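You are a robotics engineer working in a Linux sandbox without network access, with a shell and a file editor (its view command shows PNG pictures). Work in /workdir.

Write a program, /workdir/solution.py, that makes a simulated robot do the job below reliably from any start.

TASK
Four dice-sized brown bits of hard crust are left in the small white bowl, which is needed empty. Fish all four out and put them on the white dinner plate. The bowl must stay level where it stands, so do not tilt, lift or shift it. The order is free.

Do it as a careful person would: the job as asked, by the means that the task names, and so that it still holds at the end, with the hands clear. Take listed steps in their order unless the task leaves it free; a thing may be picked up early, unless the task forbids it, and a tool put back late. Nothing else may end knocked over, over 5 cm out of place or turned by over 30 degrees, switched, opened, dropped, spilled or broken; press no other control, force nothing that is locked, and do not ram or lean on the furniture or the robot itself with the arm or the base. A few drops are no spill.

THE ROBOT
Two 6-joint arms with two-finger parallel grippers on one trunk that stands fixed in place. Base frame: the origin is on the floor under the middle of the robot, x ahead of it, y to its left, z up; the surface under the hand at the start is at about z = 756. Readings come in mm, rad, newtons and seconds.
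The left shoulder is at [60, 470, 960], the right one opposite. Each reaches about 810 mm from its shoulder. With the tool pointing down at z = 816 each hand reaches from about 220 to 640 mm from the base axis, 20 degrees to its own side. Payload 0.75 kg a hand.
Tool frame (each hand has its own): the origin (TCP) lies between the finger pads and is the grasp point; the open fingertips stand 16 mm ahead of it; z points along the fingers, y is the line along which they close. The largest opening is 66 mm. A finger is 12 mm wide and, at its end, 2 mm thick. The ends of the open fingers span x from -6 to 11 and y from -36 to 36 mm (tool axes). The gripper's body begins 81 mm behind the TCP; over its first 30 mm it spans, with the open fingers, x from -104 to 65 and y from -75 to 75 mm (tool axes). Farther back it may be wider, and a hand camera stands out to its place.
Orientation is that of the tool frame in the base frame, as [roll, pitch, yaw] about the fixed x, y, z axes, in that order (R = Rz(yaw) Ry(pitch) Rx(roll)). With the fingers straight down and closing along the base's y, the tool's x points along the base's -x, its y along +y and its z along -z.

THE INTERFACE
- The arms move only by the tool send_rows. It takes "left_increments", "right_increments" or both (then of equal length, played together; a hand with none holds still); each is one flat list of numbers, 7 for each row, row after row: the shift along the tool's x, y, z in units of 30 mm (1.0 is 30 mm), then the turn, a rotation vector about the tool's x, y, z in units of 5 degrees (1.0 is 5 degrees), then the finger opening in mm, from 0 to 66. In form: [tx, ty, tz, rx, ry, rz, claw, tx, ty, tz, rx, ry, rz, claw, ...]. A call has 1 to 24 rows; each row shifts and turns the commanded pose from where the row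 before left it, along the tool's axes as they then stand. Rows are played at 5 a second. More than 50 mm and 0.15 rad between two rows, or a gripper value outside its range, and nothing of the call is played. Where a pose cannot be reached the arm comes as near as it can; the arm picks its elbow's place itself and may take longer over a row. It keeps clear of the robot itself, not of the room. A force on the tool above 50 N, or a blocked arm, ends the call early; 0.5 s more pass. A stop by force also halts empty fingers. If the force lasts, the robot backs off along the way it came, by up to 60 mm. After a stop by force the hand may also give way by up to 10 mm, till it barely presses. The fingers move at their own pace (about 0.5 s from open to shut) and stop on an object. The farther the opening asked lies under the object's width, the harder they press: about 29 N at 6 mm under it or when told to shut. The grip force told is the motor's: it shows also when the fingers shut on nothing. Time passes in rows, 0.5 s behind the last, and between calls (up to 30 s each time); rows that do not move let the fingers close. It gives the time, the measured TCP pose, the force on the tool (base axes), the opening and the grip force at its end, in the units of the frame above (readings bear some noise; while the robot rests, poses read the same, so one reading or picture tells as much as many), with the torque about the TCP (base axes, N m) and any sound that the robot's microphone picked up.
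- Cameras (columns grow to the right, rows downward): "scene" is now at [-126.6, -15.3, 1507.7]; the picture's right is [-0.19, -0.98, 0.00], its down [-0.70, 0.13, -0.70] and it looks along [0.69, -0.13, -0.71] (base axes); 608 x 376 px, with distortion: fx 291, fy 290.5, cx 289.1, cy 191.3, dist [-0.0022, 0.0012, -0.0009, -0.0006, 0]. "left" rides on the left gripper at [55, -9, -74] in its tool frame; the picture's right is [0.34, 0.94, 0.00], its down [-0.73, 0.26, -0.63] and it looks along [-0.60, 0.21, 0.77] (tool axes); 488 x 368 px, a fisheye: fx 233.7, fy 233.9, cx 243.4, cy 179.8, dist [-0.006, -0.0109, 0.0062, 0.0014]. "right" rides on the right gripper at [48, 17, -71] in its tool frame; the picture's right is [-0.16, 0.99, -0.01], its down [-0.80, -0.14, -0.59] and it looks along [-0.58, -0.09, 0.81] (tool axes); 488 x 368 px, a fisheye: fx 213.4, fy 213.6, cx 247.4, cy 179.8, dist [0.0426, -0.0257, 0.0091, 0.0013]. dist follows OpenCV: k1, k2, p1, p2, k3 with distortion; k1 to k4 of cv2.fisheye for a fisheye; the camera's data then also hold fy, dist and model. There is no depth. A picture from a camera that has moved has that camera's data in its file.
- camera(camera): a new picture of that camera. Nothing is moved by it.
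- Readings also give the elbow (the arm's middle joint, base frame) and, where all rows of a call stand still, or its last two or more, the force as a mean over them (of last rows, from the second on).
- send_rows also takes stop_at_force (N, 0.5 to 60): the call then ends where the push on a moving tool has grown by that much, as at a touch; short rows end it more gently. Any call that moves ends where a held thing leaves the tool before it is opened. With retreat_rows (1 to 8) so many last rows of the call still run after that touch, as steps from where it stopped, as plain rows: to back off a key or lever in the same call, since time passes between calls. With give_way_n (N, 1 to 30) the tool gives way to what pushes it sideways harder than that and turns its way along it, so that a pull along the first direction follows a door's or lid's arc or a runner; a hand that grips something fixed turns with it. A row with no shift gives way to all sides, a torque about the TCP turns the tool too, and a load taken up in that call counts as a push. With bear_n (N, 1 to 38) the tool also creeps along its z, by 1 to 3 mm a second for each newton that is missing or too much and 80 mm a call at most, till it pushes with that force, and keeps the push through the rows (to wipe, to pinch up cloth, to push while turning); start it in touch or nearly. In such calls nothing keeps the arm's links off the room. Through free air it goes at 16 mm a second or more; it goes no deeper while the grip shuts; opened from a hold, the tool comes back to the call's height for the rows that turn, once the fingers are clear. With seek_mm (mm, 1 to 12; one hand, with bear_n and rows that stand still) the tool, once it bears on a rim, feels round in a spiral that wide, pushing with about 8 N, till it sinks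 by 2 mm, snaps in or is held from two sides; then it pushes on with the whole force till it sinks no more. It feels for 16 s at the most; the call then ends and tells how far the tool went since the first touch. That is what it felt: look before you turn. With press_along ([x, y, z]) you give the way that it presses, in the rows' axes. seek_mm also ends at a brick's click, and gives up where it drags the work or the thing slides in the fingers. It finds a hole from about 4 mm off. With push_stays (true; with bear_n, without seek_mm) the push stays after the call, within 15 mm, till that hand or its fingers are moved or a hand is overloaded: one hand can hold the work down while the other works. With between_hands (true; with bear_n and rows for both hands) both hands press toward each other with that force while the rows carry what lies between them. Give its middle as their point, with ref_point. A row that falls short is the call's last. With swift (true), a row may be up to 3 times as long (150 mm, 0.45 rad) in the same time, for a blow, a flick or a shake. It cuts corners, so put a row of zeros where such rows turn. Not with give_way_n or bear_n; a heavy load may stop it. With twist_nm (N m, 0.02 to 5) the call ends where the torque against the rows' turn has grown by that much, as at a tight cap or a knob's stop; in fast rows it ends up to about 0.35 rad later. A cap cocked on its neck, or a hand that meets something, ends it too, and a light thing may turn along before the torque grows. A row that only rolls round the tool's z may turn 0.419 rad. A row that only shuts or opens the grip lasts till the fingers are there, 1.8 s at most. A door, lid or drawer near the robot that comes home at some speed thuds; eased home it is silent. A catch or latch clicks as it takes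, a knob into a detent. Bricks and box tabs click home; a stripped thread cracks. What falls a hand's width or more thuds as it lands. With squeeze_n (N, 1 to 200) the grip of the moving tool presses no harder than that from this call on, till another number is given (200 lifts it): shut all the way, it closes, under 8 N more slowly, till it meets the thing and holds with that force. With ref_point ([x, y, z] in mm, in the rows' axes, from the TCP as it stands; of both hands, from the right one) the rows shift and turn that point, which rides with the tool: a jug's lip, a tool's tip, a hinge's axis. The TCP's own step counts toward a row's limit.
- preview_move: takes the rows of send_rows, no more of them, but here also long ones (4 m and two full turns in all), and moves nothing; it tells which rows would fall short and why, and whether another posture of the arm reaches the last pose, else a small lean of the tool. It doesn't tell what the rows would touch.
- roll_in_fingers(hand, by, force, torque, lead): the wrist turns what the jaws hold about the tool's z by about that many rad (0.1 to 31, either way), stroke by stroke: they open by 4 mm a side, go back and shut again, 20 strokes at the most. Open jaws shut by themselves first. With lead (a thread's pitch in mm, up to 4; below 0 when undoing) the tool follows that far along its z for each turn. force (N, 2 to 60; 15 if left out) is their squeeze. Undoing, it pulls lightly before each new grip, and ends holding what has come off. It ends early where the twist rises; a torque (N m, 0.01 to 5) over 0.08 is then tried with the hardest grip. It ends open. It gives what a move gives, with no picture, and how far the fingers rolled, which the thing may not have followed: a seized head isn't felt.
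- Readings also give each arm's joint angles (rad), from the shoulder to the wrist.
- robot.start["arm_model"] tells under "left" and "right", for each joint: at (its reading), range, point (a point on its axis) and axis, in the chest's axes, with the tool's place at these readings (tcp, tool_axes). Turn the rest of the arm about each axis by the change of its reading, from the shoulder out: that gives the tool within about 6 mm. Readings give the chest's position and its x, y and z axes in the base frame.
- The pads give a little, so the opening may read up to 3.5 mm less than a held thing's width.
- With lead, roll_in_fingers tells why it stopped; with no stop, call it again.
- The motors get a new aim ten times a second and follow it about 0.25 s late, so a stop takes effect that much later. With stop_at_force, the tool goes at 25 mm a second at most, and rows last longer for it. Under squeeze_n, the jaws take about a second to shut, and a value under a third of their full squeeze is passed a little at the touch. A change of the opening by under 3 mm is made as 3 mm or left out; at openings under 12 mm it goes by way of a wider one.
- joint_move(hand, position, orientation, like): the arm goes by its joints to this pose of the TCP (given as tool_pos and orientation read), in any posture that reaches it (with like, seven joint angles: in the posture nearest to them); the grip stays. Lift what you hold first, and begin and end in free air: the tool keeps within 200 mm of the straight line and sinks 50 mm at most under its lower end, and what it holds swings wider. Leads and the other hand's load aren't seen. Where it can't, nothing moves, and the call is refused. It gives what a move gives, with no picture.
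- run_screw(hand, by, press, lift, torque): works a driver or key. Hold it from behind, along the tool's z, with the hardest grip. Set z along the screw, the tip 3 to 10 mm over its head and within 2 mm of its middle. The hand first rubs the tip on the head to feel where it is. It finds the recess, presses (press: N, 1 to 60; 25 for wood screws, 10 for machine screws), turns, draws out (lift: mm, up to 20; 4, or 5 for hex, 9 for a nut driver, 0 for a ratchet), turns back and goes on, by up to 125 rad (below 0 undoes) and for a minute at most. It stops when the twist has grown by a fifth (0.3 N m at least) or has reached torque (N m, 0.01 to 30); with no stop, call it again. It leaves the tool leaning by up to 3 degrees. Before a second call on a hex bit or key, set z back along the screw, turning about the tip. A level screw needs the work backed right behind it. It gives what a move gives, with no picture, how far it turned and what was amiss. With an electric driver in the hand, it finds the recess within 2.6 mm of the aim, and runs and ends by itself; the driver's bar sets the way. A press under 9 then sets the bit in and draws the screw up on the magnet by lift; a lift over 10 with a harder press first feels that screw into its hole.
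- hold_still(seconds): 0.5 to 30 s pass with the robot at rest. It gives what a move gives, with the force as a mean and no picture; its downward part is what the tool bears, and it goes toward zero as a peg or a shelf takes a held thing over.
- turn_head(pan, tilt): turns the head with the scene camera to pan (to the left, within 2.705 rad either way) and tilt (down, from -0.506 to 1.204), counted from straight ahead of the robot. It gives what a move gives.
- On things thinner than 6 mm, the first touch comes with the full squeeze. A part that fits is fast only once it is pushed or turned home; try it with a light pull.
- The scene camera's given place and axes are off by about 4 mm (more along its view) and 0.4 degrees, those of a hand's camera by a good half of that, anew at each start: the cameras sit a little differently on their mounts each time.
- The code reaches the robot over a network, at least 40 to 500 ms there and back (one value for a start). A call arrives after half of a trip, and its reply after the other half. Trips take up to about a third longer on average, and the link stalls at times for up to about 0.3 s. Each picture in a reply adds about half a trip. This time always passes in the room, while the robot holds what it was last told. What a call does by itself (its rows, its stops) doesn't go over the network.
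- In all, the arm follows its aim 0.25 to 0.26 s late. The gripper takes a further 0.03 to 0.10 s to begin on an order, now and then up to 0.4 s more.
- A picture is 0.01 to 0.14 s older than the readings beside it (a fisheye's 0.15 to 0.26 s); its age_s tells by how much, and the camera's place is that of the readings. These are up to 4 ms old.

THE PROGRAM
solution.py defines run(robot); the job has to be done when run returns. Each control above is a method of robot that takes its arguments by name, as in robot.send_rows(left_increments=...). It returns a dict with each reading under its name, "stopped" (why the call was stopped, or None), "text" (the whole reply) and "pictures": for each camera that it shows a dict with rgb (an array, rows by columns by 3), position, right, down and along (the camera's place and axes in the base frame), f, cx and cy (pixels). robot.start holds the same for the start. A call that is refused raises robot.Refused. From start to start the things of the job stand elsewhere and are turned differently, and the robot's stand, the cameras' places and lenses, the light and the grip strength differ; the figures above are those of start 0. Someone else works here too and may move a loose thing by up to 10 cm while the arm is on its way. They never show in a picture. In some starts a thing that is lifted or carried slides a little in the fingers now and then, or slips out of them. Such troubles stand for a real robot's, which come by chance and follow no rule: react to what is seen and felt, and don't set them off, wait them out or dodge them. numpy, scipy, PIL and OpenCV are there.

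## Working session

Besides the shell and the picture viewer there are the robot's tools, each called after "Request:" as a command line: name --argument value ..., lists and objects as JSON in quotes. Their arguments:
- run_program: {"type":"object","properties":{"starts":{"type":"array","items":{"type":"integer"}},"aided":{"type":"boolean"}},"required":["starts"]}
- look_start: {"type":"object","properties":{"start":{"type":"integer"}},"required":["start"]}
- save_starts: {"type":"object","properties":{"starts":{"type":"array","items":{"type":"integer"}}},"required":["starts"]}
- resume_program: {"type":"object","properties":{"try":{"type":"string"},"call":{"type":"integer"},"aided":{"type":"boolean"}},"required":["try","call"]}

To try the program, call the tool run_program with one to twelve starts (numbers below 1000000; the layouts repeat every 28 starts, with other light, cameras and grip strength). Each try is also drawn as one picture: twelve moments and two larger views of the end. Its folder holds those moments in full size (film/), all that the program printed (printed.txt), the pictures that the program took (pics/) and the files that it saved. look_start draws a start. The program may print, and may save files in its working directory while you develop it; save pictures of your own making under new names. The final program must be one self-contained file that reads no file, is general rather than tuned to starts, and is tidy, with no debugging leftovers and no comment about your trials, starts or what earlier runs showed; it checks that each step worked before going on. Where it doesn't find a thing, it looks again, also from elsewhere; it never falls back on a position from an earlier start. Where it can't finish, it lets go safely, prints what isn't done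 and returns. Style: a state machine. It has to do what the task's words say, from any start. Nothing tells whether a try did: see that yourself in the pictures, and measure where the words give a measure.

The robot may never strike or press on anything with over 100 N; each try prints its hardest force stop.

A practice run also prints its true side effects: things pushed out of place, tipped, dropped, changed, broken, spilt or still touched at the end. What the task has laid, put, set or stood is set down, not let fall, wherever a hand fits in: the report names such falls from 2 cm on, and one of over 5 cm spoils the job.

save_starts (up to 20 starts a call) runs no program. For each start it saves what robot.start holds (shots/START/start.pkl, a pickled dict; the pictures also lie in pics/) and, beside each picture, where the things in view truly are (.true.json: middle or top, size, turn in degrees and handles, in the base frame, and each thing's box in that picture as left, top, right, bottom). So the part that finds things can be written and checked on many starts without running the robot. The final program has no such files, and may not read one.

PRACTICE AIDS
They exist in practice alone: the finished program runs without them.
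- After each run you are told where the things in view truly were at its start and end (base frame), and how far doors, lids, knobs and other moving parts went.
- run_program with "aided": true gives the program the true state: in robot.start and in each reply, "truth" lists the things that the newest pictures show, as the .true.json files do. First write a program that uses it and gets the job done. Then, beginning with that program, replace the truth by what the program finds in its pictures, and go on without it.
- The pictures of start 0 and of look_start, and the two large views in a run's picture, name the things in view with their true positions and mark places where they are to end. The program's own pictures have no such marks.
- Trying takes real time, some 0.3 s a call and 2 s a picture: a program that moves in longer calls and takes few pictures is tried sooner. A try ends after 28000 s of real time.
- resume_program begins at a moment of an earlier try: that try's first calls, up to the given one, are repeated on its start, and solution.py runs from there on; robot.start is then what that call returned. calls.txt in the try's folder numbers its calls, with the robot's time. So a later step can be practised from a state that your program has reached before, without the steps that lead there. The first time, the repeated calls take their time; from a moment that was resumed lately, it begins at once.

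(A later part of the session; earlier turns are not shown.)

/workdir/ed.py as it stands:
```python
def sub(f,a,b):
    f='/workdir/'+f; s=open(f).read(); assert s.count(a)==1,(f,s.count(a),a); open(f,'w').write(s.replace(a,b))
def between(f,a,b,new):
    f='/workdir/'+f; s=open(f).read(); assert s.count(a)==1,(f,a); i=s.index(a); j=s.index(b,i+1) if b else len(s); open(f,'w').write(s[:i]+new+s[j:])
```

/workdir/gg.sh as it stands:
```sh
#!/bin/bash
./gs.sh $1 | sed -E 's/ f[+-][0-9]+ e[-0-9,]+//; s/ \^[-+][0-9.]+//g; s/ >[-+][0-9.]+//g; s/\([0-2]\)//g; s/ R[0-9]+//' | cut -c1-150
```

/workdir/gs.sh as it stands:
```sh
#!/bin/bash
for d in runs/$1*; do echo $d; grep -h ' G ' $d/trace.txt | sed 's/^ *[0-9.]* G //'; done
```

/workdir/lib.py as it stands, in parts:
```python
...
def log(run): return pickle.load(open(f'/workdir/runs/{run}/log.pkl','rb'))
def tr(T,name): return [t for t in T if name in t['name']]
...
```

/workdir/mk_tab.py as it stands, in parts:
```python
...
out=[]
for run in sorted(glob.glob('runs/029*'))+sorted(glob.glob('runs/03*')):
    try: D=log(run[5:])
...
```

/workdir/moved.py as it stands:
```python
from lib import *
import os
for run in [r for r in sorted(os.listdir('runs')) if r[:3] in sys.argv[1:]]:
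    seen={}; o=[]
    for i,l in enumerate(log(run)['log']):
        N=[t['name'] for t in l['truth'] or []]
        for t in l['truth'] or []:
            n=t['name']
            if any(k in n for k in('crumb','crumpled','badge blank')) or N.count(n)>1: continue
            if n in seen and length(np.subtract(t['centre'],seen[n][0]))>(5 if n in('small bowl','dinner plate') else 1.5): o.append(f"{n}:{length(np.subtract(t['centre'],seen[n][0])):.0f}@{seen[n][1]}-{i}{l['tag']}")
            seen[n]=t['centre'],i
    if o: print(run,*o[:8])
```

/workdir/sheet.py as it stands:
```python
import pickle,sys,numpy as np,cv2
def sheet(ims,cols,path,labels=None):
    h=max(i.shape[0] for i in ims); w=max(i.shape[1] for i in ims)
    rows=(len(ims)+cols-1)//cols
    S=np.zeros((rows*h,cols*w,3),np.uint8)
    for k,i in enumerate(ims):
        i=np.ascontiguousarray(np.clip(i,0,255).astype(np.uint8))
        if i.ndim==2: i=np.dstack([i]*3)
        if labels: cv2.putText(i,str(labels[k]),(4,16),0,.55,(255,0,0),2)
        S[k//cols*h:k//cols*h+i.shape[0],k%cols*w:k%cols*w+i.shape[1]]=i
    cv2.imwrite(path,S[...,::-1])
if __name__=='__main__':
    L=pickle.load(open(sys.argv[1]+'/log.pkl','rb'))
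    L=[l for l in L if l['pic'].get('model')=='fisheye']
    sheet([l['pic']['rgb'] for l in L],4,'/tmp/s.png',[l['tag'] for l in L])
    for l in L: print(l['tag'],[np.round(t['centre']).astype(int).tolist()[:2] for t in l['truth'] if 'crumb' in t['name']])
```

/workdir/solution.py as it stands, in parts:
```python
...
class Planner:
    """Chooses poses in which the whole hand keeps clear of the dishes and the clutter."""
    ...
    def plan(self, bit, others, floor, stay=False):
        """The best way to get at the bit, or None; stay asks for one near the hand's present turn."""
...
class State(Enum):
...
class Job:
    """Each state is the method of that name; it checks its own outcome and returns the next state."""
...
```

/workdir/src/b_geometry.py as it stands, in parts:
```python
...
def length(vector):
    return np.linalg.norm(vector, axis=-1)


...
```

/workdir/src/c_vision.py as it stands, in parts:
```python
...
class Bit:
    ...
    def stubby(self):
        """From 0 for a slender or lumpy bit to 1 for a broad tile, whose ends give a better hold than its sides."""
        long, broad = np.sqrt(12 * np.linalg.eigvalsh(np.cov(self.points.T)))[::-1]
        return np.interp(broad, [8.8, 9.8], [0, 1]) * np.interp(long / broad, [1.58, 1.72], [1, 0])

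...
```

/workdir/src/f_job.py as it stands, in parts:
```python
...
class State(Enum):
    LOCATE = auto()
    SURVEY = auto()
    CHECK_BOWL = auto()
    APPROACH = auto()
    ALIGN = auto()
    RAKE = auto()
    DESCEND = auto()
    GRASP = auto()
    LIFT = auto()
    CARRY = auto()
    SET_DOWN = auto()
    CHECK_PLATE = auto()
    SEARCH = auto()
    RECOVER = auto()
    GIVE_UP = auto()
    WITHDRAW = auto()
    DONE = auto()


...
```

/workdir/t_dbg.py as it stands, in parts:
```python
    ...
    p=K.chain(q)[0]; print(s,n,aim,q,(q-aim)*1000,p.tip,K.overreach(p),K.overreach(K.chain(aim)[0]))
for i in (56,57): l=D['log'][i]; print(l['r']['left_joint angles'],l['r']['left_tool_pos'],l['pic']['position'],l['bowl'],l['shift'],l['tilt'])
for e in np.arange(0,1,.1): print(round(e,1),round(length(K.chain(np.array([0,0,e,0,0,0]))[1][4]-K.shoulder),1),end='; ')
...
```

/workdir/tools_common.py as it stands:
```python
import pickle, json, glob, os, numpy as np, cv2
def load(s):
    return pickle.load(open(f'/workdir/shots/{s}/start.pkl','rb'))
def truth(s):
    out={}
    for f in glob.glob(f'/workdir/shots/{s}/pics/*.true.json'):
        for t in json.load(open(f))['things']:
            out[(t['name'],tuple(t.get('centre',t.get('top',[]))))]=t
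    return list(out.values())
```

```bash
cd /workdir && ./gg.sh 033; python - <<'E'
from lib import *
D=log('033_start1'); L=D['log']
print({t['name'] for l in L for t in l['truth']})
print([t for t in L[-1]['truth'] if 'crumb' in t['name']][0])
last=None
for i,l in enumerate(L):
    if l['tag'] in('CHECK_BOWL','CHECK_PLATE'):
        print(i,l['tag'][6:],[(np.int32(t['centre']).tolist(),int(t['size'][0]),int(t['size'][1])) for t in l['truth'] if 'cru' in t['name'] and 'paper' not in t['name']])
E
```

```text
runs/033_start1
39s l-6,3 w11/21 c22x12 a-7 r17 $1 o14.0 v+0.2 o10.1 g11 t5 o10.1 g12 =10.1 ok B1
108s l23,3 w12/22 c20x12 a8 r34 $4 o13.3(4) v+0.1 o9.7 g4 t7 o9.7 g4 =9.7 ok B4
162s l6,20 w11/0 c18x12 a4 r37 $8 z+6.9 F-5 r14 =0.0 raked B1
191s l6,0 w18/31 c18x12 a89 r16 $2 o20.9 v+0.1 o15.8 g6 o15.5 g7 =15.5 ok B2
242s l0,23 w11/0 c17x11 a4 r40 $12 z+5.0 F-11 r13 =0.0 raked B1
267s l-6,0 w11/24 c17x11 a-16 r11 $0 o13.7 v-0.2 o8.3 g23 o8.3 g23 =8.3 FAIL B0
304s l3,3 w17/30 c17x11 a81 r14 $9 o19.8 v-0.1 o16.2 g4 o16.6 g4 =16.6 ok B1
runs/033_start28
34s l9,-6 w10/20 c17x11 a-23 r27 $3 o13.2 v-0.2 o10.1 g4 o10.1 g4 =10.1 ok B0
101s l14,3 w16/29 c21x12 a28 r34 $4 o18.9 v+0.1 o12.3 g4 o12.3 g4 =12.3 ok B0
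164s l-11,0 w12/25 c19x11 a2 r21 $1 o14.3 v+0.1 o10.1 g5 o10.1 g4 =10.1 ok B1
225s l9,-3 w17/27 c17x12 a79 r27 $7 o19.8 v-0.2 o15.4 g4 o15.4 g3 =15.4 ok B0
runs/033_start30
37s l9,3 w12/25 c20x12 a3 r24 $1 o14.3 v+0.3 o10.5 g5 o10.5 g5 =10.5 ok B1
102s l0,23 w19/0 c18x12 a76 r27 $6 z+4.9 F-9 r7 =0.0 raked B1
131s l0,0 w18/31 c18x12 a88 r5 $3 o21.1 v-0.0 o16.7 g3 o16.4 g2 =16.4 ok B1
175s l6,-20 w12/0 c21x11 a-4 r36 $8 z+7.0 F-7 r13 =0.0 raked B1
203s l3,-3 w11/24 c21x11 a-2 r14 $3 o12.1 v+0.4 o9.9 g4 o9.9 g4 =9.9 ok B1
287s l0,23 w17/0 c18x12 a53 r33 $9(3) z+6.0 F-9 r11 =0.0 raked B4
316s l-3,0 w11/24 c18x12 a-23 r10 $0 o14.3 v-0.1 o5.0 g1 =5.0 FAIL B0
346s l0,0 w16/29 c18x12 a51 r6 $7 o17.1 g16 v+3.6 o22.9 v-3.7 o18.6 g4 o18.6 g4 =18.6 ok B2
411s l3,23 w11/0 c18x12 a-23 r48 $27 z+5.8 F-8 r42 =0.0 raked B0
436s l26,3 w18/28 c18x12 a61 r42 $19 o21.1 t136 v+0.3 o19.8 g4 t136 o19.5 g4 =19.8 ok B0
runs/033_start31
39s l20,-3 w15/28 c23x12 a-21 r40 $3 o17.8 v+0.2 o10.4 g6 t15 o10.4 g6 =10.4 ok B2
139s l23,0 w13/26 c19x11 a12 r42 $3 o16.0 v-0.1 o9.0 g11 t8 o8.8 g11 =8.8 ok B3
233s l11,3 w18/28 c19x12 a-85 r22 $4 o19.2 v-0.1 o16.4 g2 t3 o16.2 g3 =16.2 ok B2
317s l0,14 w11/0 c18x12 a-12 r27 $6 z+5.4 F-6 r9 =0.0 raked B1
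354s l0,0 w10/23 c18x12 a-14 r8 $0 o11.6 v-0.0 o10.4 g4 o10.4 g5 =10.2 ok B1
runs/033_start32
30s l3,0 w10/23 c18x12 a-23 r29 $0 o11.5 v+1.1 o10.5 g4 =6.1 FAIL B0
78s l14,0 w11/24 c19x11 a8 r35 $2 o14.3 v+0.4 o9.9 g8 o9.9 g8 =10.1 ok B2
141s l6,-17 w15/0 c24x13 a-17 r39 $7 z+3.8 F-8 r14 =0.0 raked B1
169s l0,0 w12/25 c24x13 a-3 r16 $0 o15.3 v-0.0 o11.5 g5 o11.5 g5 =11.5 ok B1
228s l0,14 w17/0 c18x12 a60 r26 $6 z+4.2 F-6 r9 =0.0 raked B0
257s l17,0 w14/27 c18x12 a14 r41 $9 o16.8 v-0.1 o9.4 g4 =6.1 FAIL B4
294s l0,0 w17/30 c18x12 a61 r7 $9 o21.0 v+1.4 o23.1 v-1.4 o19.1 g3 o18.9 g3 =18.9 ok B2
357s l0,-17 w17/0 c18x12 a-87 r37 $6 z+7.0 F-8 r25 =0.0 raked B0
386s l-9,-3 w14/27 c18x12 a-23 r24 $7 o17.0 v+0.5 o10.5 g5 =5.7 FAIL B2
424s l3,-14 w18/0 c18x12 a-74 r31 $13 z+7.2 F-8 r15 =0.0 raked B0
451s l0,-14 w17/0 c18x12 a-48 r16 $6 z+4.2 F-10 r5 =0.0 raked B1
479s l0,0 w17/30 c18x12 a-89 r7 $8 o19.9 v+0.0 o16.4 g6 o15.8 g4 =15.8 ok B1
{'badge press lever', 'sticky note pad', 'glue stick cap', 'eraser', 'dinner plate', 'small bowl', 'heat press start button', 'heat press platen', 'blank coaster', 'tape roll', 'nail polish bottle', 'badge blank', 'whiteboard eraser', 'heat press', 'desk top drawer', 'crumb of crust', 'badge press', 'crumpled paper', 'nail polish cap', 'glue stick', 'gold bangle', 'silver ring'}
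{'name': 'crumb of crust', 'centre': [553.0, 802.0, 768.0], 'size': [18.0, 12.0, 8.0], 'yaw': -166.0, 'tilt': 0, 'foot_top_z': [764.0, 772.0]}
8 BOWL [([443, 589, 766], 17, 11), ([403, 622, 766], 20, 12), ([405, 571, 766], 22, 12), ([368, 587, 766], 18, 12)]
11 BOWL [([443, 589, 766], 17, 11), ([403, 622, 766], 20, 12), ([417, 599, 766], 22, 12), ([368, 587, 766], 18, 12)]
16 PLATE [([444, 590, 766], 17, 11), ([403, 622, 766], 20, 12), ([520, 786, 768], 22, 12), ([369, 587, 766], 18, 12)]
17 BOWL [([444, 590, 766], 17, 11), ([403, 622, 766], 20, 12), ([369, 587, 766], 18, 12)]
22 PLATE [([541, 746, 768], 20, 12), ([520, 786, 768], 22, 12), ([365, 588, 766], 18, 12)]
23 BOWL [([440, 593, 766], 17, 11), ([365, 588, 766], 18, 12)]
26 BOWL [([440, 593, 766], 17, 11), ([541, 746, 768], 20, 12), ([520, 786, 768], 22, 12), ([387, 595, 766], 18, 12)]
31 PLATE [([553, 802, 768], 18, 12), ([541, 746, 768], 20, 12), ([520, 786, 768], 22, 12), ([440, 591, 766], 17, 11)]
32 BOWL [([440, 591, 766], 17, 11)]
35 BOWL [([553, 802, 768], 18, 12), ([541, 746, 768], 20, 12), ([520, 786, 768], 22, 12), ([410, 598, 766], 17, 11)]
38 BOWL [([520, 786, 768], 22, 12), ([411, 596, 766], 17, 11)]
43 PLATE [([553, 802, 768], 18, 12), ([541, 747, 768], 20, 12), ([520, 786, 768], 22, 12), ([576, 768, 768], 17, 11)]
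44 BOWL [([553, 802, 768], 18, 12), ([541, 747, 768], 20, 12), ([520, 786, 768], 22, 12), ([576, 768, 768], 17, 11)]
45 PLATE [([553, 802, 768], 18, 12), ([541, 747, 768], 20, 12), ([520, 786, 768], 22, 12), ([576, 768, 768], 17, 11)]
```

View /workdir/runs/033_start1/film.png

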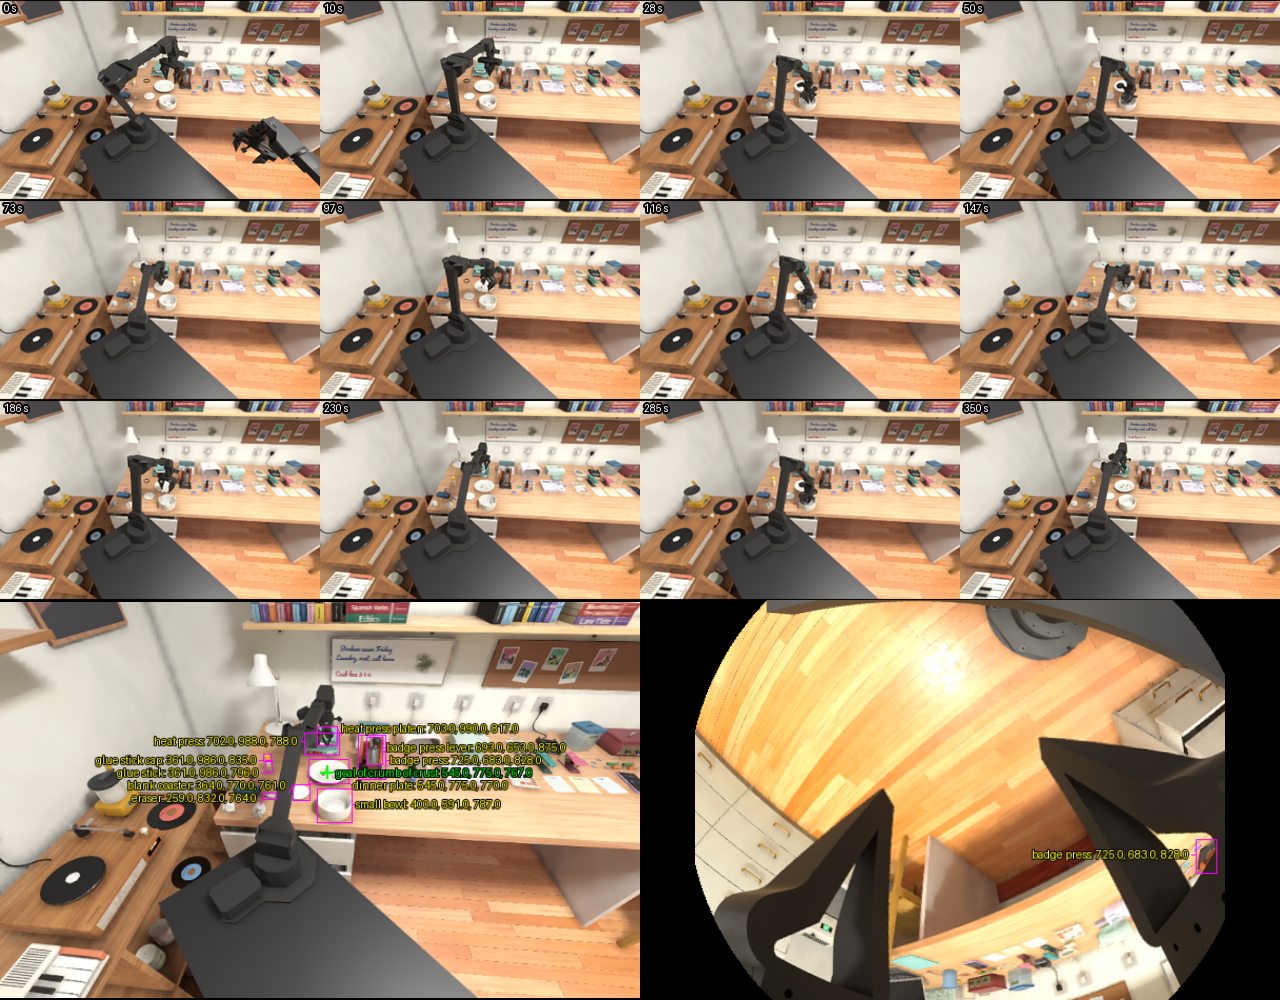

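```bash
cd /workdir && awk '/CHECK_BOWL/{n++} n==1' runs/033_start1/trace.txt | cut -c1-170; python - <<'E'
from lib import *
D=log('033_start1'); L=D['log']
for i in (8,9,10,11): print(i,L[i]['tag'],[np.int32(t['centre']).tolist() for t in tr(L[i]['truth'],'crumb')],L[i]['r']['left_tool_pos'])
# untouched jumps in all logged runs: between a CHECK_BOWL picture and the APPROACH/ALIGN pictures after it, or within the survey
for run in sorted(glob.glob('runs/02[0-9]*')+glob.glob('runs/03*')):
    try: L=log(run[5:])['log']
    except Exception: continue
    out=[]; H=[l for l in L if l['truth'] and l['cam']!='scene']
    for a,b in zip(H,H[1:]):
        if b['tag'] in('APPROACH','ALIGN','SURVEY') or a['tag']=='SURVEY':
            for n in('crumb','small bowl','dinner plate'):
                A,B=tr(a['truth'],n),tr(b['truth'],n)
                for t in B:
                    same=[s for s in A if s['size']==t['size']]
                    if same and len(same)==sum(s['size']==t['size'] for s in B):
                        d=min(length(np.subtract(s['centre'],t['centre'])) for s in same)
                        if 8<d<110: out.append(f"{n}:{d:.0f}@{b['tag']}")
    if out: print(run[5:],out)
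E
```

```text
  15.9 CHECK_BOWL
  17.9    move [408.6 597.6 934.5] h23 l[0. 0.] err [ 1.   0.1 -0.2] F [-12.7, -2.9, -3.0] o 65.9
  17.9    pic 8 left
  17.9    dish [404.2 595.2] R68.5 q1.00
  17.9    bits [407.  576.2]:166 [368.8 590.6]:153 [442.7 596.9]:98 [400.8 626.5]:149
  17.9    plan [407.  576.2] [406.9 575.9 764.3] h92 l[2.9 0. ] o24 a5 room 7.0 head 101 $0.4
  17.9    plan [368.8 590.6] [366.5 590.9 766.3] h12 l[17.2 -2.9] o28 a86 room 5.3 head 58 $5.8
  17.9    plan [442.7 596.9] [453.4 595.5 764.5] h-98 l[  0.  -22.9] o0 a2 room 5.2 head 99 $7.7
  17.9    plan [400.8 626.5] [405.1 642.6 764.9] h-18 l[  5.7 -20.1] o0 a64 room 5.7 head 68 $7.2
  17.9 APPROACH
  22.7    move [406.9 575.9 904.3] h92 l[2.9 0. ] err [ 0.2 -1.3 -0.7] F [2.7, 1.2, 6.6] o 65.9
  24.1    move [406.9 575.9 833.7] h92 l[2.9 0. ] err [ 0.3  0.6 -0.3] F [3.3, 0.4, 6.7] o 65.9
  24.1    pic 9 left
  24.1    dish [401.  595.5] R69.2 q0.97
  24.1    bits [406.  574.1]:152 [369.  587.7]:139 [441.2 594.7]:92 [399.3 623.4]:125
  24.1    plan [406.  574.1] [406.2 573.4 764.5] h93 l[5.7 0. ] o23 a1 room 6.3 head 102 $0.1
  24.1 ALIGN
  25.6       grip [406.8 576.7 831.8] [-4.8, -0.7, 3.4] ([405, 571, 766], -85.0, 0, 22) [[404.0, 589.0]] o 24.1 0.0
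  26.3    move [406.2 573.4 823.7] h93 l[5.7 0. ] err [ 0.1 -0.   0.9] F [3.1, 0.6, 7.3] o 24.1
  27.9    move [406.2 573.4 790.5] h93 l[5.7 0. ] err [-0.8 -0.6  0.7] F [3.2, 0.9, 7.0] o 24.1
  27.9    pic 10 left
  27.9    bits [396.4 620.3]:80
  27.9 RECOVER
  29.6    move [405.4 572.9 833.7] h93 l[5.7 0.3] err [ 0.7 -0.1  1. ] F [-1.4, -1.1, -10.0] o 24.1
8 CHECK_BOWL [[443, 589, 766], [403, 622, 766], [405, 571, 766], [368, 587, 766]] [413.3, 599.3, 951.2]
9 APPROACH [[443, 589, 766], [403, 622, 766], [405, 571, 766], [368, 587, 766]] [407.8, 578.5, 849.6]
10 ALIGN [[443, 589, 766], [403, 622, 766], [417, 599, 766]] [405.3, 574.4, 806.8]
11 CHECK_BOWL [[443, 589, 766], [403, 622, 766], [417, 599, 766], [368, 587, 766]] [402.1, 602.7, 949.7]
023_start8 ['crumb:58@ALIGN']
023_start9 ['crumb:30@APPROACH']
024_start10 ['crumb:46@ALIGN']
024_start5 ['crumb:31@ALIGN']
025_start5 ['crumb:51@ALIGN']
026_start13 ['crumb:30@ALIGN']
026_start14 ['crumb:30@APPROACH']
026_start18 ['crumb:46@ALIGN']
026_start20 ['crumb:63@ALIGN']
027_start25 ['crumb:31@ALIGN']
029_start25 ['crumb:30@ALIGN']
029_start26 ['crumb:51@ALIGN']
030_start27 ['crumb:30@ALIGN']
033_start1 ['crumb:30@ALIGN']
033_start30 ['crumb:54@ALIGN']
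```

```bash
cd /workdir && printf 'def run(robot):\n    robot.hold_still(seconds=5)\n' > solution.py; python - <<'E'
import json,glob
for s in (1,29,3,31):
    N=[]
    for f in glob.glob(f'shots/{s}/**/*.true.json',recursive=True):
        T=json.load(open(f)); T=T if isinstance(T,list) else T.get('things',T)
        N+=[(t['name'],t['centre']) for t in T if 'crust' in t['name']]
    print(s,N)
E
```

```text
1 [('crumb of crust', [403.0, 622.0, 766.0]), ('crumb of crust', [405.0, 571.0, 766.0]), ('crumb of crust', [368.0, 587.0, 766.0]), ('crumb of crust', [403.0, 622.0, 766.0]), ('crumb of crust', [405.0, 571.0, 766.0]), ('crumb of crust', [368.0, 587.0, 766.0]), ('crumb of crust', [403.0, 622.0, 766.0]), ('crumb of crust', [405.0, 571.0, 766.0]), ('crumb of crust', [368.0, 587.0, 766.0])]
29 [('crumb of crust', [403.0, 622.0, 766.0]), ('crumb of crust', [405.0, 571.0, 766.0]), ('crumb of crust', [368.0, 587.0, 766.0]), ('crumb of crust', [403.0, 622.0, 766.0]), ('crumb of crust', [405.0, 571.0, 766.0]), ('crumb of crust', [368.0, 587.0, 766.0]), ('crumb of crust', [403.0, 622.0, 766.0]), ('crumb of crust', [405.0, 571.0, 766.0]), ('crumb of crust', [368.0, 587.0, 766.0])]
3 [('crumb of crust', [377.0, -726.0, 770.0]), ('crumb of crust', [438.0, -717.0, 771.0]), ('crumb of crust', [361.0, -697.0, 770.0]), ('crumb of crust', [394.0, -686.0, 771.0]), ('crumb of crust', [377.0, -726.0, 770.0]), ('crumb of crust', [438.0, -717.0, 771.0]), ('crumb of crust', [361.0, -697.0, 770.0]), ('crumb of crust', [394.0, -686.0, 771.0]), ('crumb of crust', [377.0, -726.0, 770.0]), ('crumb of crust', [438.0, -717.0, 771.0]), ('crumb of crust', [361.0, -697.0, 770.0]), ('crumb of crust', [394.0, -686.0, 771.0])]
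31 [('crumb of crust', [377.0, -726.0, 770.0]), ('crumb of crust', [438.0, -717.0, 771.0]), ('crumb of crust', [377.0, -726.0, 770.0]), ('crumb of crust', [438.0, -717.0, 771.0]), ('crumb of crust', [377.0, -726.0, 770.0]), ('crumb of crust', [438.0, -717.0, 771.0])]
```

Request:
run_program --starts '[1]' --aided true

```text
start 1: the program ran to its end; ended at 6 s after 1 calls; force stops 0; side effects: none; picture: runs/034_start1/film.png
truly, at the start (base frame, mm): dinner plate middle [542.0, 774.0, 770.0], turned -150.0 degrees; crumb of crust middle [403.0, 622.0, 766.0], turned 53.0 degrees; crumb of crust middle [405.0, 571.0, 766.0], turned -85.0 degrees; crumb of crust middle [368.0, 587.0, 766.0], turned 103.0 degrees; small bowl middle [404.0, 589.0, 787.0], turned 145.0 degrees; blank coaster middle [364.0, 770.0, 761.0], turned 145.0 degrees
truly, at the end (base frame, mm): dinner plate middle [542.0, 774.0, 770.0], turned -150.0 degrees; crumb of crust middle [403.0, 622.0, 766.0], turned 53.0 degrees; crumb of crust middle [405.0, 571.0, 766.0], turned -85.0 degrees; crumb of crust middle [368.0, 587.0, 766.0], turned 103.0 degrees; small bowl middle [404.0, 589.0, 787.0], turned 145.0 degrees; blank coaster middle [364.0, 770.0, 761.0], turned 145.0 degrees
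```

```bash
cd /workdir && cat > e.py <<'E'
from ed import *
between('src/c_vision.py','    def stubby(self):','    def between_fingers','''    def stubby(self):
        """From 0 for a slender bit to 1 for a short or broad one, whose ends give a better hold than its sides."""
        long, broad = np.sqrt(12 * np.linalg.eigvalsh(np.cov(self.points.T)))[::-1]
        tile = np.interp(broad, [8.8, 9.8], [0, 1]) * np.interp(long / broad, [1.58, 1.72], [1, 0])
        return max(tile, np.interp(long, [14.8, 15.8], [1, 0]))

''')
E
python e.py; (cat src/*.py dev.py; cat <<'E'
_bp=Planner.best_plan
def bp(s,bits,floor):
    b=min(bits,key=lambda b:len(b.points)); return s.plan(b,[o for o in bits if o is not b],floor)
Planner.best_plan=bp
_cp=Job.check_plate
Job.check_plate=lambda s: State.WITHDRAW if s.laid else _cp(s)
E
) > solution.py
```

```text
(no output)
```

Request:
run_program --starts '[1]' --aided true

```text
start 1: the program ran to its end; ended at 75 s after 72 calls; force stops 0; side effects: none; picture: runs/035_start1/film.png
truly, at the start (base frame, mm): dinner plate middle [542.0, 774.0, 770.0], turned -150.0 degrees; crumb of crust middle [403.0, 622.0, 766.0], turned 53.0 degrees; crumb of crust middle [405.0, 571.0, 766.0], turned -85.0 degrees; crumb of crust middle [368.0, 587.0, 766.0], turned 103.0 degrees; small bowl middle [404.0, 589.0, 787.0], turned 145.0 degrees; blank coaster middle [364.0, 770.0, 761.0], turned 145.0 degrees
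truly, at the end (base frame, mm): crumb of crust middle [517.0, 783.0, 768.0], turned 71.0 degrees; dinner plate middle [542.0, 775.0, 770.0], turned -150.0 degrees; small bowl middle [404.0, 590.0, 787.0], turned 145.0 degrees; badge press lever middle [693.0, 653.0, 875.0], turned to -0.0 degrees (shut 0.0, open 21.0); blank coaster middle [364.0, 770.0, 761.0], turned 145.0 degrees; gold bangle middle [488.0, 968.0, 763.0], turned -47.0 degrees; glue stick cap middle [361.0, 986.0, 835.0], turned -47.0 degrees; badge press middle [725.0, 683.0, 828.0], turned -47.0 degrees; glue stick middle [361.0, 986.0, 796.0], turned -47.0 degrees; heat press platen middle [703.0, 990.0, 817.0], turned to -0.0 degrees (shut 0.0, open 80.0); eraser middle [259.0, 832.0, 764.0], turned -64.0 degrees; heat press middle [702.0, 988.0, 788.0], turned -47.0 degrees; badge blank middle [679.0, 538.0, 763.0], turned -14.0 degrees; tape roll middle [262.0, 976.0, 766.0], turned -47.0 degrees; crumpled paper middle [174.0, 777.0, 781.0], turned -176.0 degrees; whiteboard eraser middle [203.0, 922.0, 773.0], turned -57.0 degrees
truly, parts that move: badge press lever turns from 0 (shut) to 21 (open) degrees: -0 at the start, -0 to -0 on the way, -0 at the end; desk top drawer slides from 0 (shut) to 447 (open) mm: 46.2 at the start, 46.2 to 46.2 on the way, 46.2 at the end; heat press start button slides from 0 (shut) to 2 (open) mm: -0 at the start, -0 to -0 on the way, -0 at the end; heat press platen turns from 0 (shut) to 80 (open) degrees: -0 at the start, -0 to -0 on the way, -0 at the end
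LOCA1 APPR1 GRAS1 SET_1 bowl 1
```

```bash
cd /workdir && sed -i 's/b=min(bits,key=lambda b:len(b.points))/b=min(bits,key=lambda b:length(b.xy-[410,585]))/' solution.py; tail -6 solution.py
```

```text
_bp=Planner.best_plan
def bp(s,bits,floor):
    b=min(bits,key=lambda b:length(b.xy-[410,585])); return s.plan(b,[o for o in bits if o is not b],floor)
Planner.best_plan=bp
_cp=Job.check_plate
Job.check_plate=lambda s: State.WITHDRAW if s.laid else _cp(s)
```

Request:
run_program --starts '[1]' --aided true

```text
start 1: the program ran to its end; ended at 69 s after 70 calls; force stops 0; side effects: none; picture: runs/036_start1/film.png
truly, at the start (base frame, mm): dinner plate middle [542.0, 774.0, 770.0], turned -150.0 degrees; crumb of crust middle [403.0, 622.0, 766.0], turned 53.0 degrees; crumb of crust middle [405.0, 571.0, 766.0], turned -85.0 degrees; crumb of crust middle [368.0, 587.0, 766.0], turned 103.0 degrees; small bowl middle [404.0, 589.0, 787.0], turned 145.0 degrees; blank coaster middle [364.0, 770.0, 761.0], turned 145.0 degrees
truly, at the end (base frame, mm): dinner plate middle [542.0, 775.0, 770.0], turned -150.0 degrees; crumb of crust middle [518.0, 785.0, 768.0], turned -80.0 degrees; small bowl middle [403.0, 589.0, 787.0], turned 144.0 degrees; badge press lever middle [693.0, 653.0, 875.0], turned to -0.0 degrees (shut 0.0, open 21.0); blank coaster middle [364.0, 770.0, 761.0], turned 145.0 degrees; heat press start button middle [657.0, 886.0, 775.0], slid to -0.0 (shut 0.0, open 2.0); gold bangle middle [488.0, 968.0, 763.0], turned -47.0 degrees; glue stick cap middle [361.0, 986.0, 835.0], turned -47.0 degrees; badge press middle [725.0, 683.0, 828.0], turned -47.0 degrees; glue stick middle [361.0, 986.0, 796.0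], turned -47.0 degrees; heat press platen middle [703.0, 990.0, 817.0], turned to -0.0 degrees (shut 0.0, open 80.0); eraser middle [259.0, 832.0, 764.0], turned -64.0 degrees; heat press middle [702.0, 988.0, 788.0], turned -47.0 degrees; badge blank middle [679.0, 538.0, 763.0], turned -14.0 degrees; tape roll middle [262.0, 976.0, 766.0], turned -47.0 degrees; crumpled paper middle [174.0, 777.0, 781.0], turned -176.0 degrees
truly, parts that move: badge press lever turns from 0 (shut) to 21 (open) degrees: -0 at the start, -0 to -0 on the way, -0 at the end; desk top drawer slides from 0 (shut) to 447 (open) mm: 46.2 at the start, 46.2 to 46.2 on the way, 46.2 at the end; heat press start button slides from 0 (shut) to 2 (open) mm: -0 at the start, -0 to -0 on the way, -0 at the end; heat press platen turns from 0 (shut) to 80 (open) degrees: -0 at the start, -0 to -0 on the way, -0 at the end
LOCA1 APPR1 GRAS1 SET_1 bowl 1
```

```bash
cd /workdir && sed -i 's/b.xy-\[410,585\]/b.xy-[400,626]/' solution.py
```

```text
(no output)
```

Request:
run_program --starts '[1]' --aided true

```text
start 1: the program ran to its end; ended at 116 s after 117 calls; force stops 0; side effects: none; picture: runs/037_start1/film.png
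truly, at the start (base frame, mm): dinner plate middle [542.0, 774.0, 770.0], turned -150.0 degrees; crumb of crust middle [403.0, 622.0, 766.0], turned 53.0 degrees; crumb of crust middle [405.0, 571.0, 766.0], turned -85.0 degrees; crumb of crust middle [368.0, 587.0, 766.0], turned 103.0 degrees; small bowl middle [404.0, 589.0, 787.0], turned 145.0 degrees; blank coaster middle [364.0, 770.0, 761.0], turned 145.0 degrees
truly, at the end (base frame, mm): dinner plate middle [541.0, 774.0, 770.0], turned -150.0 degrees; crumb of crust middle [522.0, 789.0, 768.0], turned 46.0 degrees; small bowl middle [404.0, 590.0, 787.0], turned 145.0 degrees; badge press lever middle [693.0, 653.0, 875.0], turned to -0.0 degrees (shut 0.0, open 21.0); heat press start button middle [657.0, 886.0, 775.0], slid to -0.0 (shut 0.0, open 2.0); blank coaster middle [364.0, 770.0, 761.0], turned 145.0 degrees; gold bangle middle [488.0, 968.0, 763.0], turned -47.0 degrees; glue stick cap middle [361.0, 986.0, 835.0], turned -47.0 degrees; badge press middle [725.0, 683.0, 828.0], turned -47.0 degrees; glue stick middle [361.0, 986.0, 796.0], turned -47.0 degrees; heat press platen middle [703.0, 990.0, 817.0], turned to -0.0 degrees (shut 0.0, open 80.0); silver ring middle [782.0, 790.0, 762.0], turned -47.0 degrees; heat press middle [702.0, 988.0, 788.0], turned -47.0 degrees; eraser middle [259.0, 832.0, 764.0], turned -64.0 degrees; badge blank middle [679.0, 538.0, 763.0], turned -14.0 degrees; tape roll middle [262.0, 976.0, 766.0], turned -47.0 degrees
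truly, parts that move: badge press lever turns from 0 (shut) to 21 (open) degrees: -0 at the start, -0 to -0 on the way, -0 at the end; desk top drawer slides from 0 (shut) to 447 (open) mm: 46.2 at the start, 46.2 to 46.2 on the way, 46.2 at the end; heat press start button slides from 0 (shut) to 2 (open) mm: -0 at the start, -0 to -0 on the way, -0 at the end; heat press platen turns from 0 (shut) to 80 (open) degrees: -0 at the start, -0 to -0 on the way, -0 at the end
LOCA1 APPR3 RAKE1 GRAS1 SET_1 bowl 1
```

```bash
cd /workdir && cp solution.py one.py; cat src/*.py dev.py > solution.py
```

```text
(no output)
```

Request:
run_program --starts '[1,29]' --aided true

```text
start 1: the program ran to its end; ended at 688 s after 615 calls; force stops 1, the hardest at 50 N; side effects: crust crumb was pushed out of place; picture: runs/038_start1/film.png
truly, at the start (base frame, mm): dinner plate middle [542.0, 774.0, 770.0], turned -150.0 degrees; crumb of crust middle [403.0, 622.0, 766.0], turned 53.0 degrees; crumb of crust middle [405.0, 571.0, 766.0], turned -85.0 degrees; crumb of crust middle [368.0, 587.0, 766.0], turned 103.0 degrees; small bowl middle [404.0, 589.0, 787.0], turned 145.0 degrees; blank coaster middle [364.0, 770.0, 761.0], turned 145.0 degrees
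truly, at the end (base frame, mm): crumb of crust middle [573.0, 765.0, 768.0], turned -67.0 degrees; dinner plate middle [545.0, 776.0, 770.0], turned -151.0 degrees; crumb of crust middle [531.0, 754.0, 768.0], turned 52.0 degrees; crumb of crust middle [528.0, 795.0, 768.0], turned -82.0 degrees; small bowl middle [404.0, 597.0, 787.0], turned 144.0 degrees; badge press lever middle [693.0, 653.0, 875.0], turned to -0.0 degrees (shut 0.0, open 21.0); heat press start button middle [657.0, 886.0, 775.0], slid to -0.0 (shut 0.0, open 2.0); blank coaster middle [364.0, 770.0, 761.0], turned 145.0 degrees; badge press middle [725.0, 683.0, 828.0], turned -47.0 degrees; gold bangle middle [488.0, 968.0, 763.0], turned -47.0 degrees; glue stick cap middle [361.0, 986.0, 835.0], turned -47.0 degrees; heat press platen middle [703.0, 990.0, 817.0], turned to -0.0 degrees (shut 0.0, open 80.0); glue stick middle [361.0, 986.0, 796.0], turned -47.0 degrees; heat press middle [702.0, 988.0, 788.0], turned -47.0 degrees; badge blank middle [679.0, 538.0, 763.0], turned -14.0 degrees; eraser middle [259.0, 832.0, 764.0], turned -64.0 degrees
truly, parts that move: badge press lever turns from 0 (shut) to 21 (open) degrees: -0 at the start, -0 to -0 on the way, -0 at the end; desk top drawer slides from 0 (shut) to 447 (open) mm: 46.2 at the start, 46.2 to 46.2 on the way, 46.2 at the end; heat press start button slides from 0 (shut) to 2 (open) mm: -0 at the start, -0 to -0 on the way, -0 at the end; heat press platen turns from 0 (shut) to 80 (open) degrees: -0 at the start, -0 to -0 on the way, -0 at the end; jewelry cleaner lid turns from 0 (shut) to 105 (open) degrees: -0 at the start, -0 to -0 on the way, -0 at the end; desk second drawer slides from 0 (shut) to 447 (open)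 mm: 89 at the start, 89 to 89 on the way, 89 at the end
ALIGN was interrupted: out of reach
LIFT was interrupted: stopped in row 1 (left hand): the held thing left the tool; the commanded pose is now the measured one
LIFT was interrupted: stopped in row 1 (left hand): the held thing left the tool; the commanded pose is now the measured one
GRASP was interrupted: stopped in row 1 (left hand): the force on the tool passed its limit at 50 N (the readings are from after the stop); the commanded pose is now the measured one
APPROACH was interrupted: out of reach
CARRY was interrupted: stopped in row 24 (left hand): the held thing left the tool; the commanded pose is now the measured one
Not done: 3 of the 4 bits were last seen on the plate, 0 in the bowl.
LOCA1 APPR19 GRAS9 SET_3 RAKE6 SEAR7 bowl 8

start 29: the program ran to its end; ended at 349 s after 314 calls; force stops 0; side effects: crust crumb was pushed out of place; picture: runs/038_start29/film.png
truly, at the start (base frame, mm): dinner plate middle [542.0, 774.0, 770.0], turned -150.0 degrees; crumb of crust middle [403.0, 622.0, 766.0], turned 53.0 degrees; crumb of crust middle [405.0, 571.0, 766.0], turned -85.0 degrees; crumb of crust middle [368.0, 587.0, 766.0], turned 103.0 degrees; small bowl middle [404.0, 589.0, 787.0], turned 145.0 degrees
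truly, at the end (base frame, mm): crumb of crust middle [527.0, 784.0, 768.0], turned 114.0 degrees; dinner plate middle [545.0, 775.0, 770.0], turned -149.0 degrees; crumb of crust middle [567.0, 779.0, 768.0], turned 68.0 degrees; crumb of crust middle [543.0, 752.0, 768.0], turned -77.0 degrees; small bowl middle [387.0, 560.0, 787.0], turned 151.0 degrees; crumb of crust middle [549.0, 807.0, 768.0], turned 106.0 degrees; badge press lever middle [693.0, 653.0, 875.0], turned to -0.0 degrees (shut 0.0, open 21.0); heat press start button middle [657.0, 886.0, 775.0], slid to -0.0 (shut 0.0, open 2.0); badge press middle [725.0, 683.0, 828.0], turned -47.0 degrees; blank coaster middle [364.0, 770.0, 761.0], turned 145.0 degrees; gold bangle middle [488.0, 968.0, 763.0], turned -47.0 degrees; heat press platen middle [703.0, 990.0, 817.0], turned to -0.0 degrees (shut 0.0, open 80.0); silver ring middle [782.0, 790.0, 762.0], turned -47.0 degrees; glue stick cap middle [361.0, 986.0, 835.0], turned -47.0 degrees; heat press middle [702.0, 988.0, 788.0], turned -47.0 degrees; glue stick middle [361.0, 986.0, 796.0], turned -47.0 degrees
truly, parts that move: badge press lever turns from 0 (shut) to 21 (open) degrees: -0 at the start, -0 to -0 on the way, -0 at the end; desk top drawer slides from 0 (shut) to 447 (open) mm: 46.2 at the start, 46.2 to 46.2 on the way, 46.2 at the end; heat press start button slides from 0 (shut) to 2 (open) mm: -0 at the start, -0 to -0 on the way, -0 at the end; heat press platen turns from 0 (shut) to 80 (open) degrees: -0 at the start, -0 to -0 on the way, -0 at the end; jewelry cleaner lid turns from 0 (shut) to 105 (open) degrees: -0 at the start, -0 to -0 on the way, -0 at the end
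LOCA1 APPR8 GRAS4 SET_4 RAKE3 bowl 34
```

```bash
cd /workdir && ./gg.sh 038; python moved.py 038 | cut -c1-400; grep -n -B12 -A14 'row 24' runs/038_start1/trace.txt | cut -c1-190
```

```text
runs/038_start1
27s l6,0 w11/24 c22x12 a-3 r22 $0 o14.0 v+0.1 o9.4 g20 o9.4 g21 =9.4 FAIL B2
91s l11,0 w13/20 c20x12 a8 r23 $5 o16.2 v+0.1 o10.1 g12 o10.1 g12 =9.7 ok B1
143s l3,20 w12/0 c18x12 a0 r37 $7 z+6.8 F-5 r13 =0.0 raked B0
172s l3,0 w18/31 c18x12 a84 r15 $0 o20.9 v+0.2 o15.1 o6.8 =6.8 FAIL B2
207s l23,3 w17/27 c17x11 a87 r39 $9 o19.4 v+0.1 o11.5 g6 =11.2 FAIL B1
249s l-3,17 w21/0 c22x12 a70 r19 $10 z+5.1 F-8 r15 =0.0 raked B1
275s l-9,3 w20/33 c22x12 a-85 r14 $7 o23.0 v-0.2 o19.1 g4 =10.8(3) FAIL B3
311s l0,3 w12/25 c22x12 a5 r14 $12 o14.8 v-0.1 o10.4 g6 t5 o10.4 g6 =10.4 ok B1
366s l26,-3 w14/27 c18x12 a-7 r40 $13 o16.9 v+0.2 =9.7 FAIL B1
402s l6,-20 w15/0 c17x11 a26 r40 $14 z+5.4 F-11 r39 =0.0 raked B0
431s l11,-17 w14/0 c18x12 a14 r40 $19 z+4.4 F-8 r34 =0.0 raked B0
460s l6,20 w18/0 c18x12 a-81 r35 $17 z+4.9 F-7 r13 =0.0 raked B0
485s l3,3 w17/30 c18x12 a-87 r15 $13 o19.8 v+0.4 o15.8 g6 o15.1 g3 =15.1 ok B1
542s l6,20 w17/0 c17x11 a55 r40 $21 z+5.0 F-11 r34 =0.0 raked B1
575s l20,-9 w11/21 c17x11 a-4 r35 $20 o13.3 v+0.2 o7.2 g18 o7.2 g18 =6.8 ok B0
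runs/038_start29
41s l-3,0 w11/21 c22x12 a-4 r16 $2 o13.2 v+0.2 o10.6 g5 o10.6 g5 =10.6 ok B2
97s l20,0 w18/28 c18x12 a86 r40 $7 o21.0 v+0.1 o16.4 g2 o16.0 g5 =16.0 ok B2
154s l0,-20 w17/0 c20x12 a-48 r31 $6 z+5.8 F-8 r21(9) =0.0 raked B9
185s l0,-17 w18/0 c20x12 a89 r22 $7 z-0.2 F-6 r22(19) =0.0 raked B20
213s l11,3 w11/24 c20x12 a-6 r24 $1 o13.4 v-0.4 o10.0 g9 t5 o10.0 g9 =10.0 ok B1
269s l0,-23 w11/0 c17x11 a3 r38 $10 z+5.2 F-11 r22(4) =0.0 raked B5
300s l-9,-3 w15/28 c17x11 a87 r18 $2 o18.0 v+0.1 o16.0 g3 o16.0 g3 =16.0 ok B0
038_start29 small bowl:9@25-26CHECK_BOWL small bowl:20@28-29CHECK_BOWL
871- 589.3       g [438.6 597.9 767. ] [-2.0, -2.3, 7.3] ([438, 592, 766], 44.0, 0, 17) [[404.0, 597.0]] o 13.3 0.0
872- 589.3 GRASP
873- 590.2       grip [438.7 597.6 766.8] [-4.4, -2.6, 7.3] ([441, 592, 767], 61.0, 1, 17) [[404.0, 597.0]] o 7.2 17.7
874- 590.2 LIFT
875- 591.0       g [438.6 597.9 767. ] [0.4, 0.7, -8.9] ([441, 593, 767], 61.0, 1, 17) [[404.0, 597.0]] o 7.2 17.9
876- 591.7       g [438.9 597.2 768. ] [-2.8, -1.2, -11.9] ([441, 592, 768], 61.0, 1, 17) [[404.0, 597.0]] o 7.2 17.2
877- 592.5       g [440.2 597.5 771.1] [2.3, 0.9, -10.9] ([442, 592, 771], 61.0, 1, 17) [[404.0, 597.0]] o 7.2 18.2
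878- 593.5    move [440.2 597.5 776.8] h-137 l[19.4 -9.9] err [-1.3  1.7 -1.1] F [5.3, 2.7, -10.6] o 7.2
879- 595.2    move [413.3 598.4 780. ] h-137 l[ 5.8 -2.8] err [-0.3  1.8 -0.5] F [-13.0, -4.7, 3.0] o 7.2
880- 597.0    move [413.  600.2 833.9] h-137 l[ 5.8 -2.9] err [-0.4 -0.6 -0.4] F [-1.3, 0.1, -10.4] o 6.8
881- 597.0 G 575s l20,-9 w11/21 R5 c17x11 a-4 r35 $20 f+2 e1,-1 ^+1.2 >+1.9 o13.3 v+0.2 >-0.2 o7.2 g18 ^+4.1 o7.2 g18 =6.8 ok B0
882- 597.0 CARRY
883: 603.0    !! stopped in row 24 (left hand): the held thing left the tool; the commanded pose is now the measured one {}
884- 603.0 RECOVER
885- 603.7    move [433.8 659.9 842.6] h-22 l[-3.1 -1.5] err [1.8 0.2 1.9] F [-1.6, 0.7, -9.5] o 5.4
886- 603.7 CHECK_BOWL
887- 605.3    move [407.  596.2 932.2] h-22 l[0. 0.] err [ 3.  -3.4 -0.9] F [-0.4, 1.1, -9.9] o 65.9
888- 605.3    pic 69 left
889- 605.3    dish [403.9 600.6] R68.7 q0.96
890- 605.3    bits
891- 605.3 CHECK_PLATE
892- 608.0    move [538.8 777.5 932. ] h-24 l[-1.7 -2.5] err [-3.6  5.1 -2.6] F [-28.7, -18.5, -8.4] o 65.9
893- 608.0    pic 70 left
894- 608.0    dish [540.9 785.2] R91.1 q1.00
895- 608.0    bits [528.6 761.9]:179 [569.7 775.3]:138 [524.1 801.7]:168
896- 608.0 SEARCH
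897- 613.3    move [435.2 664.7 932.2] h74 l[0. 0.] err [0.1 1.6 2. ] F [18.6, 8.9, 1.3] o 65.9
```

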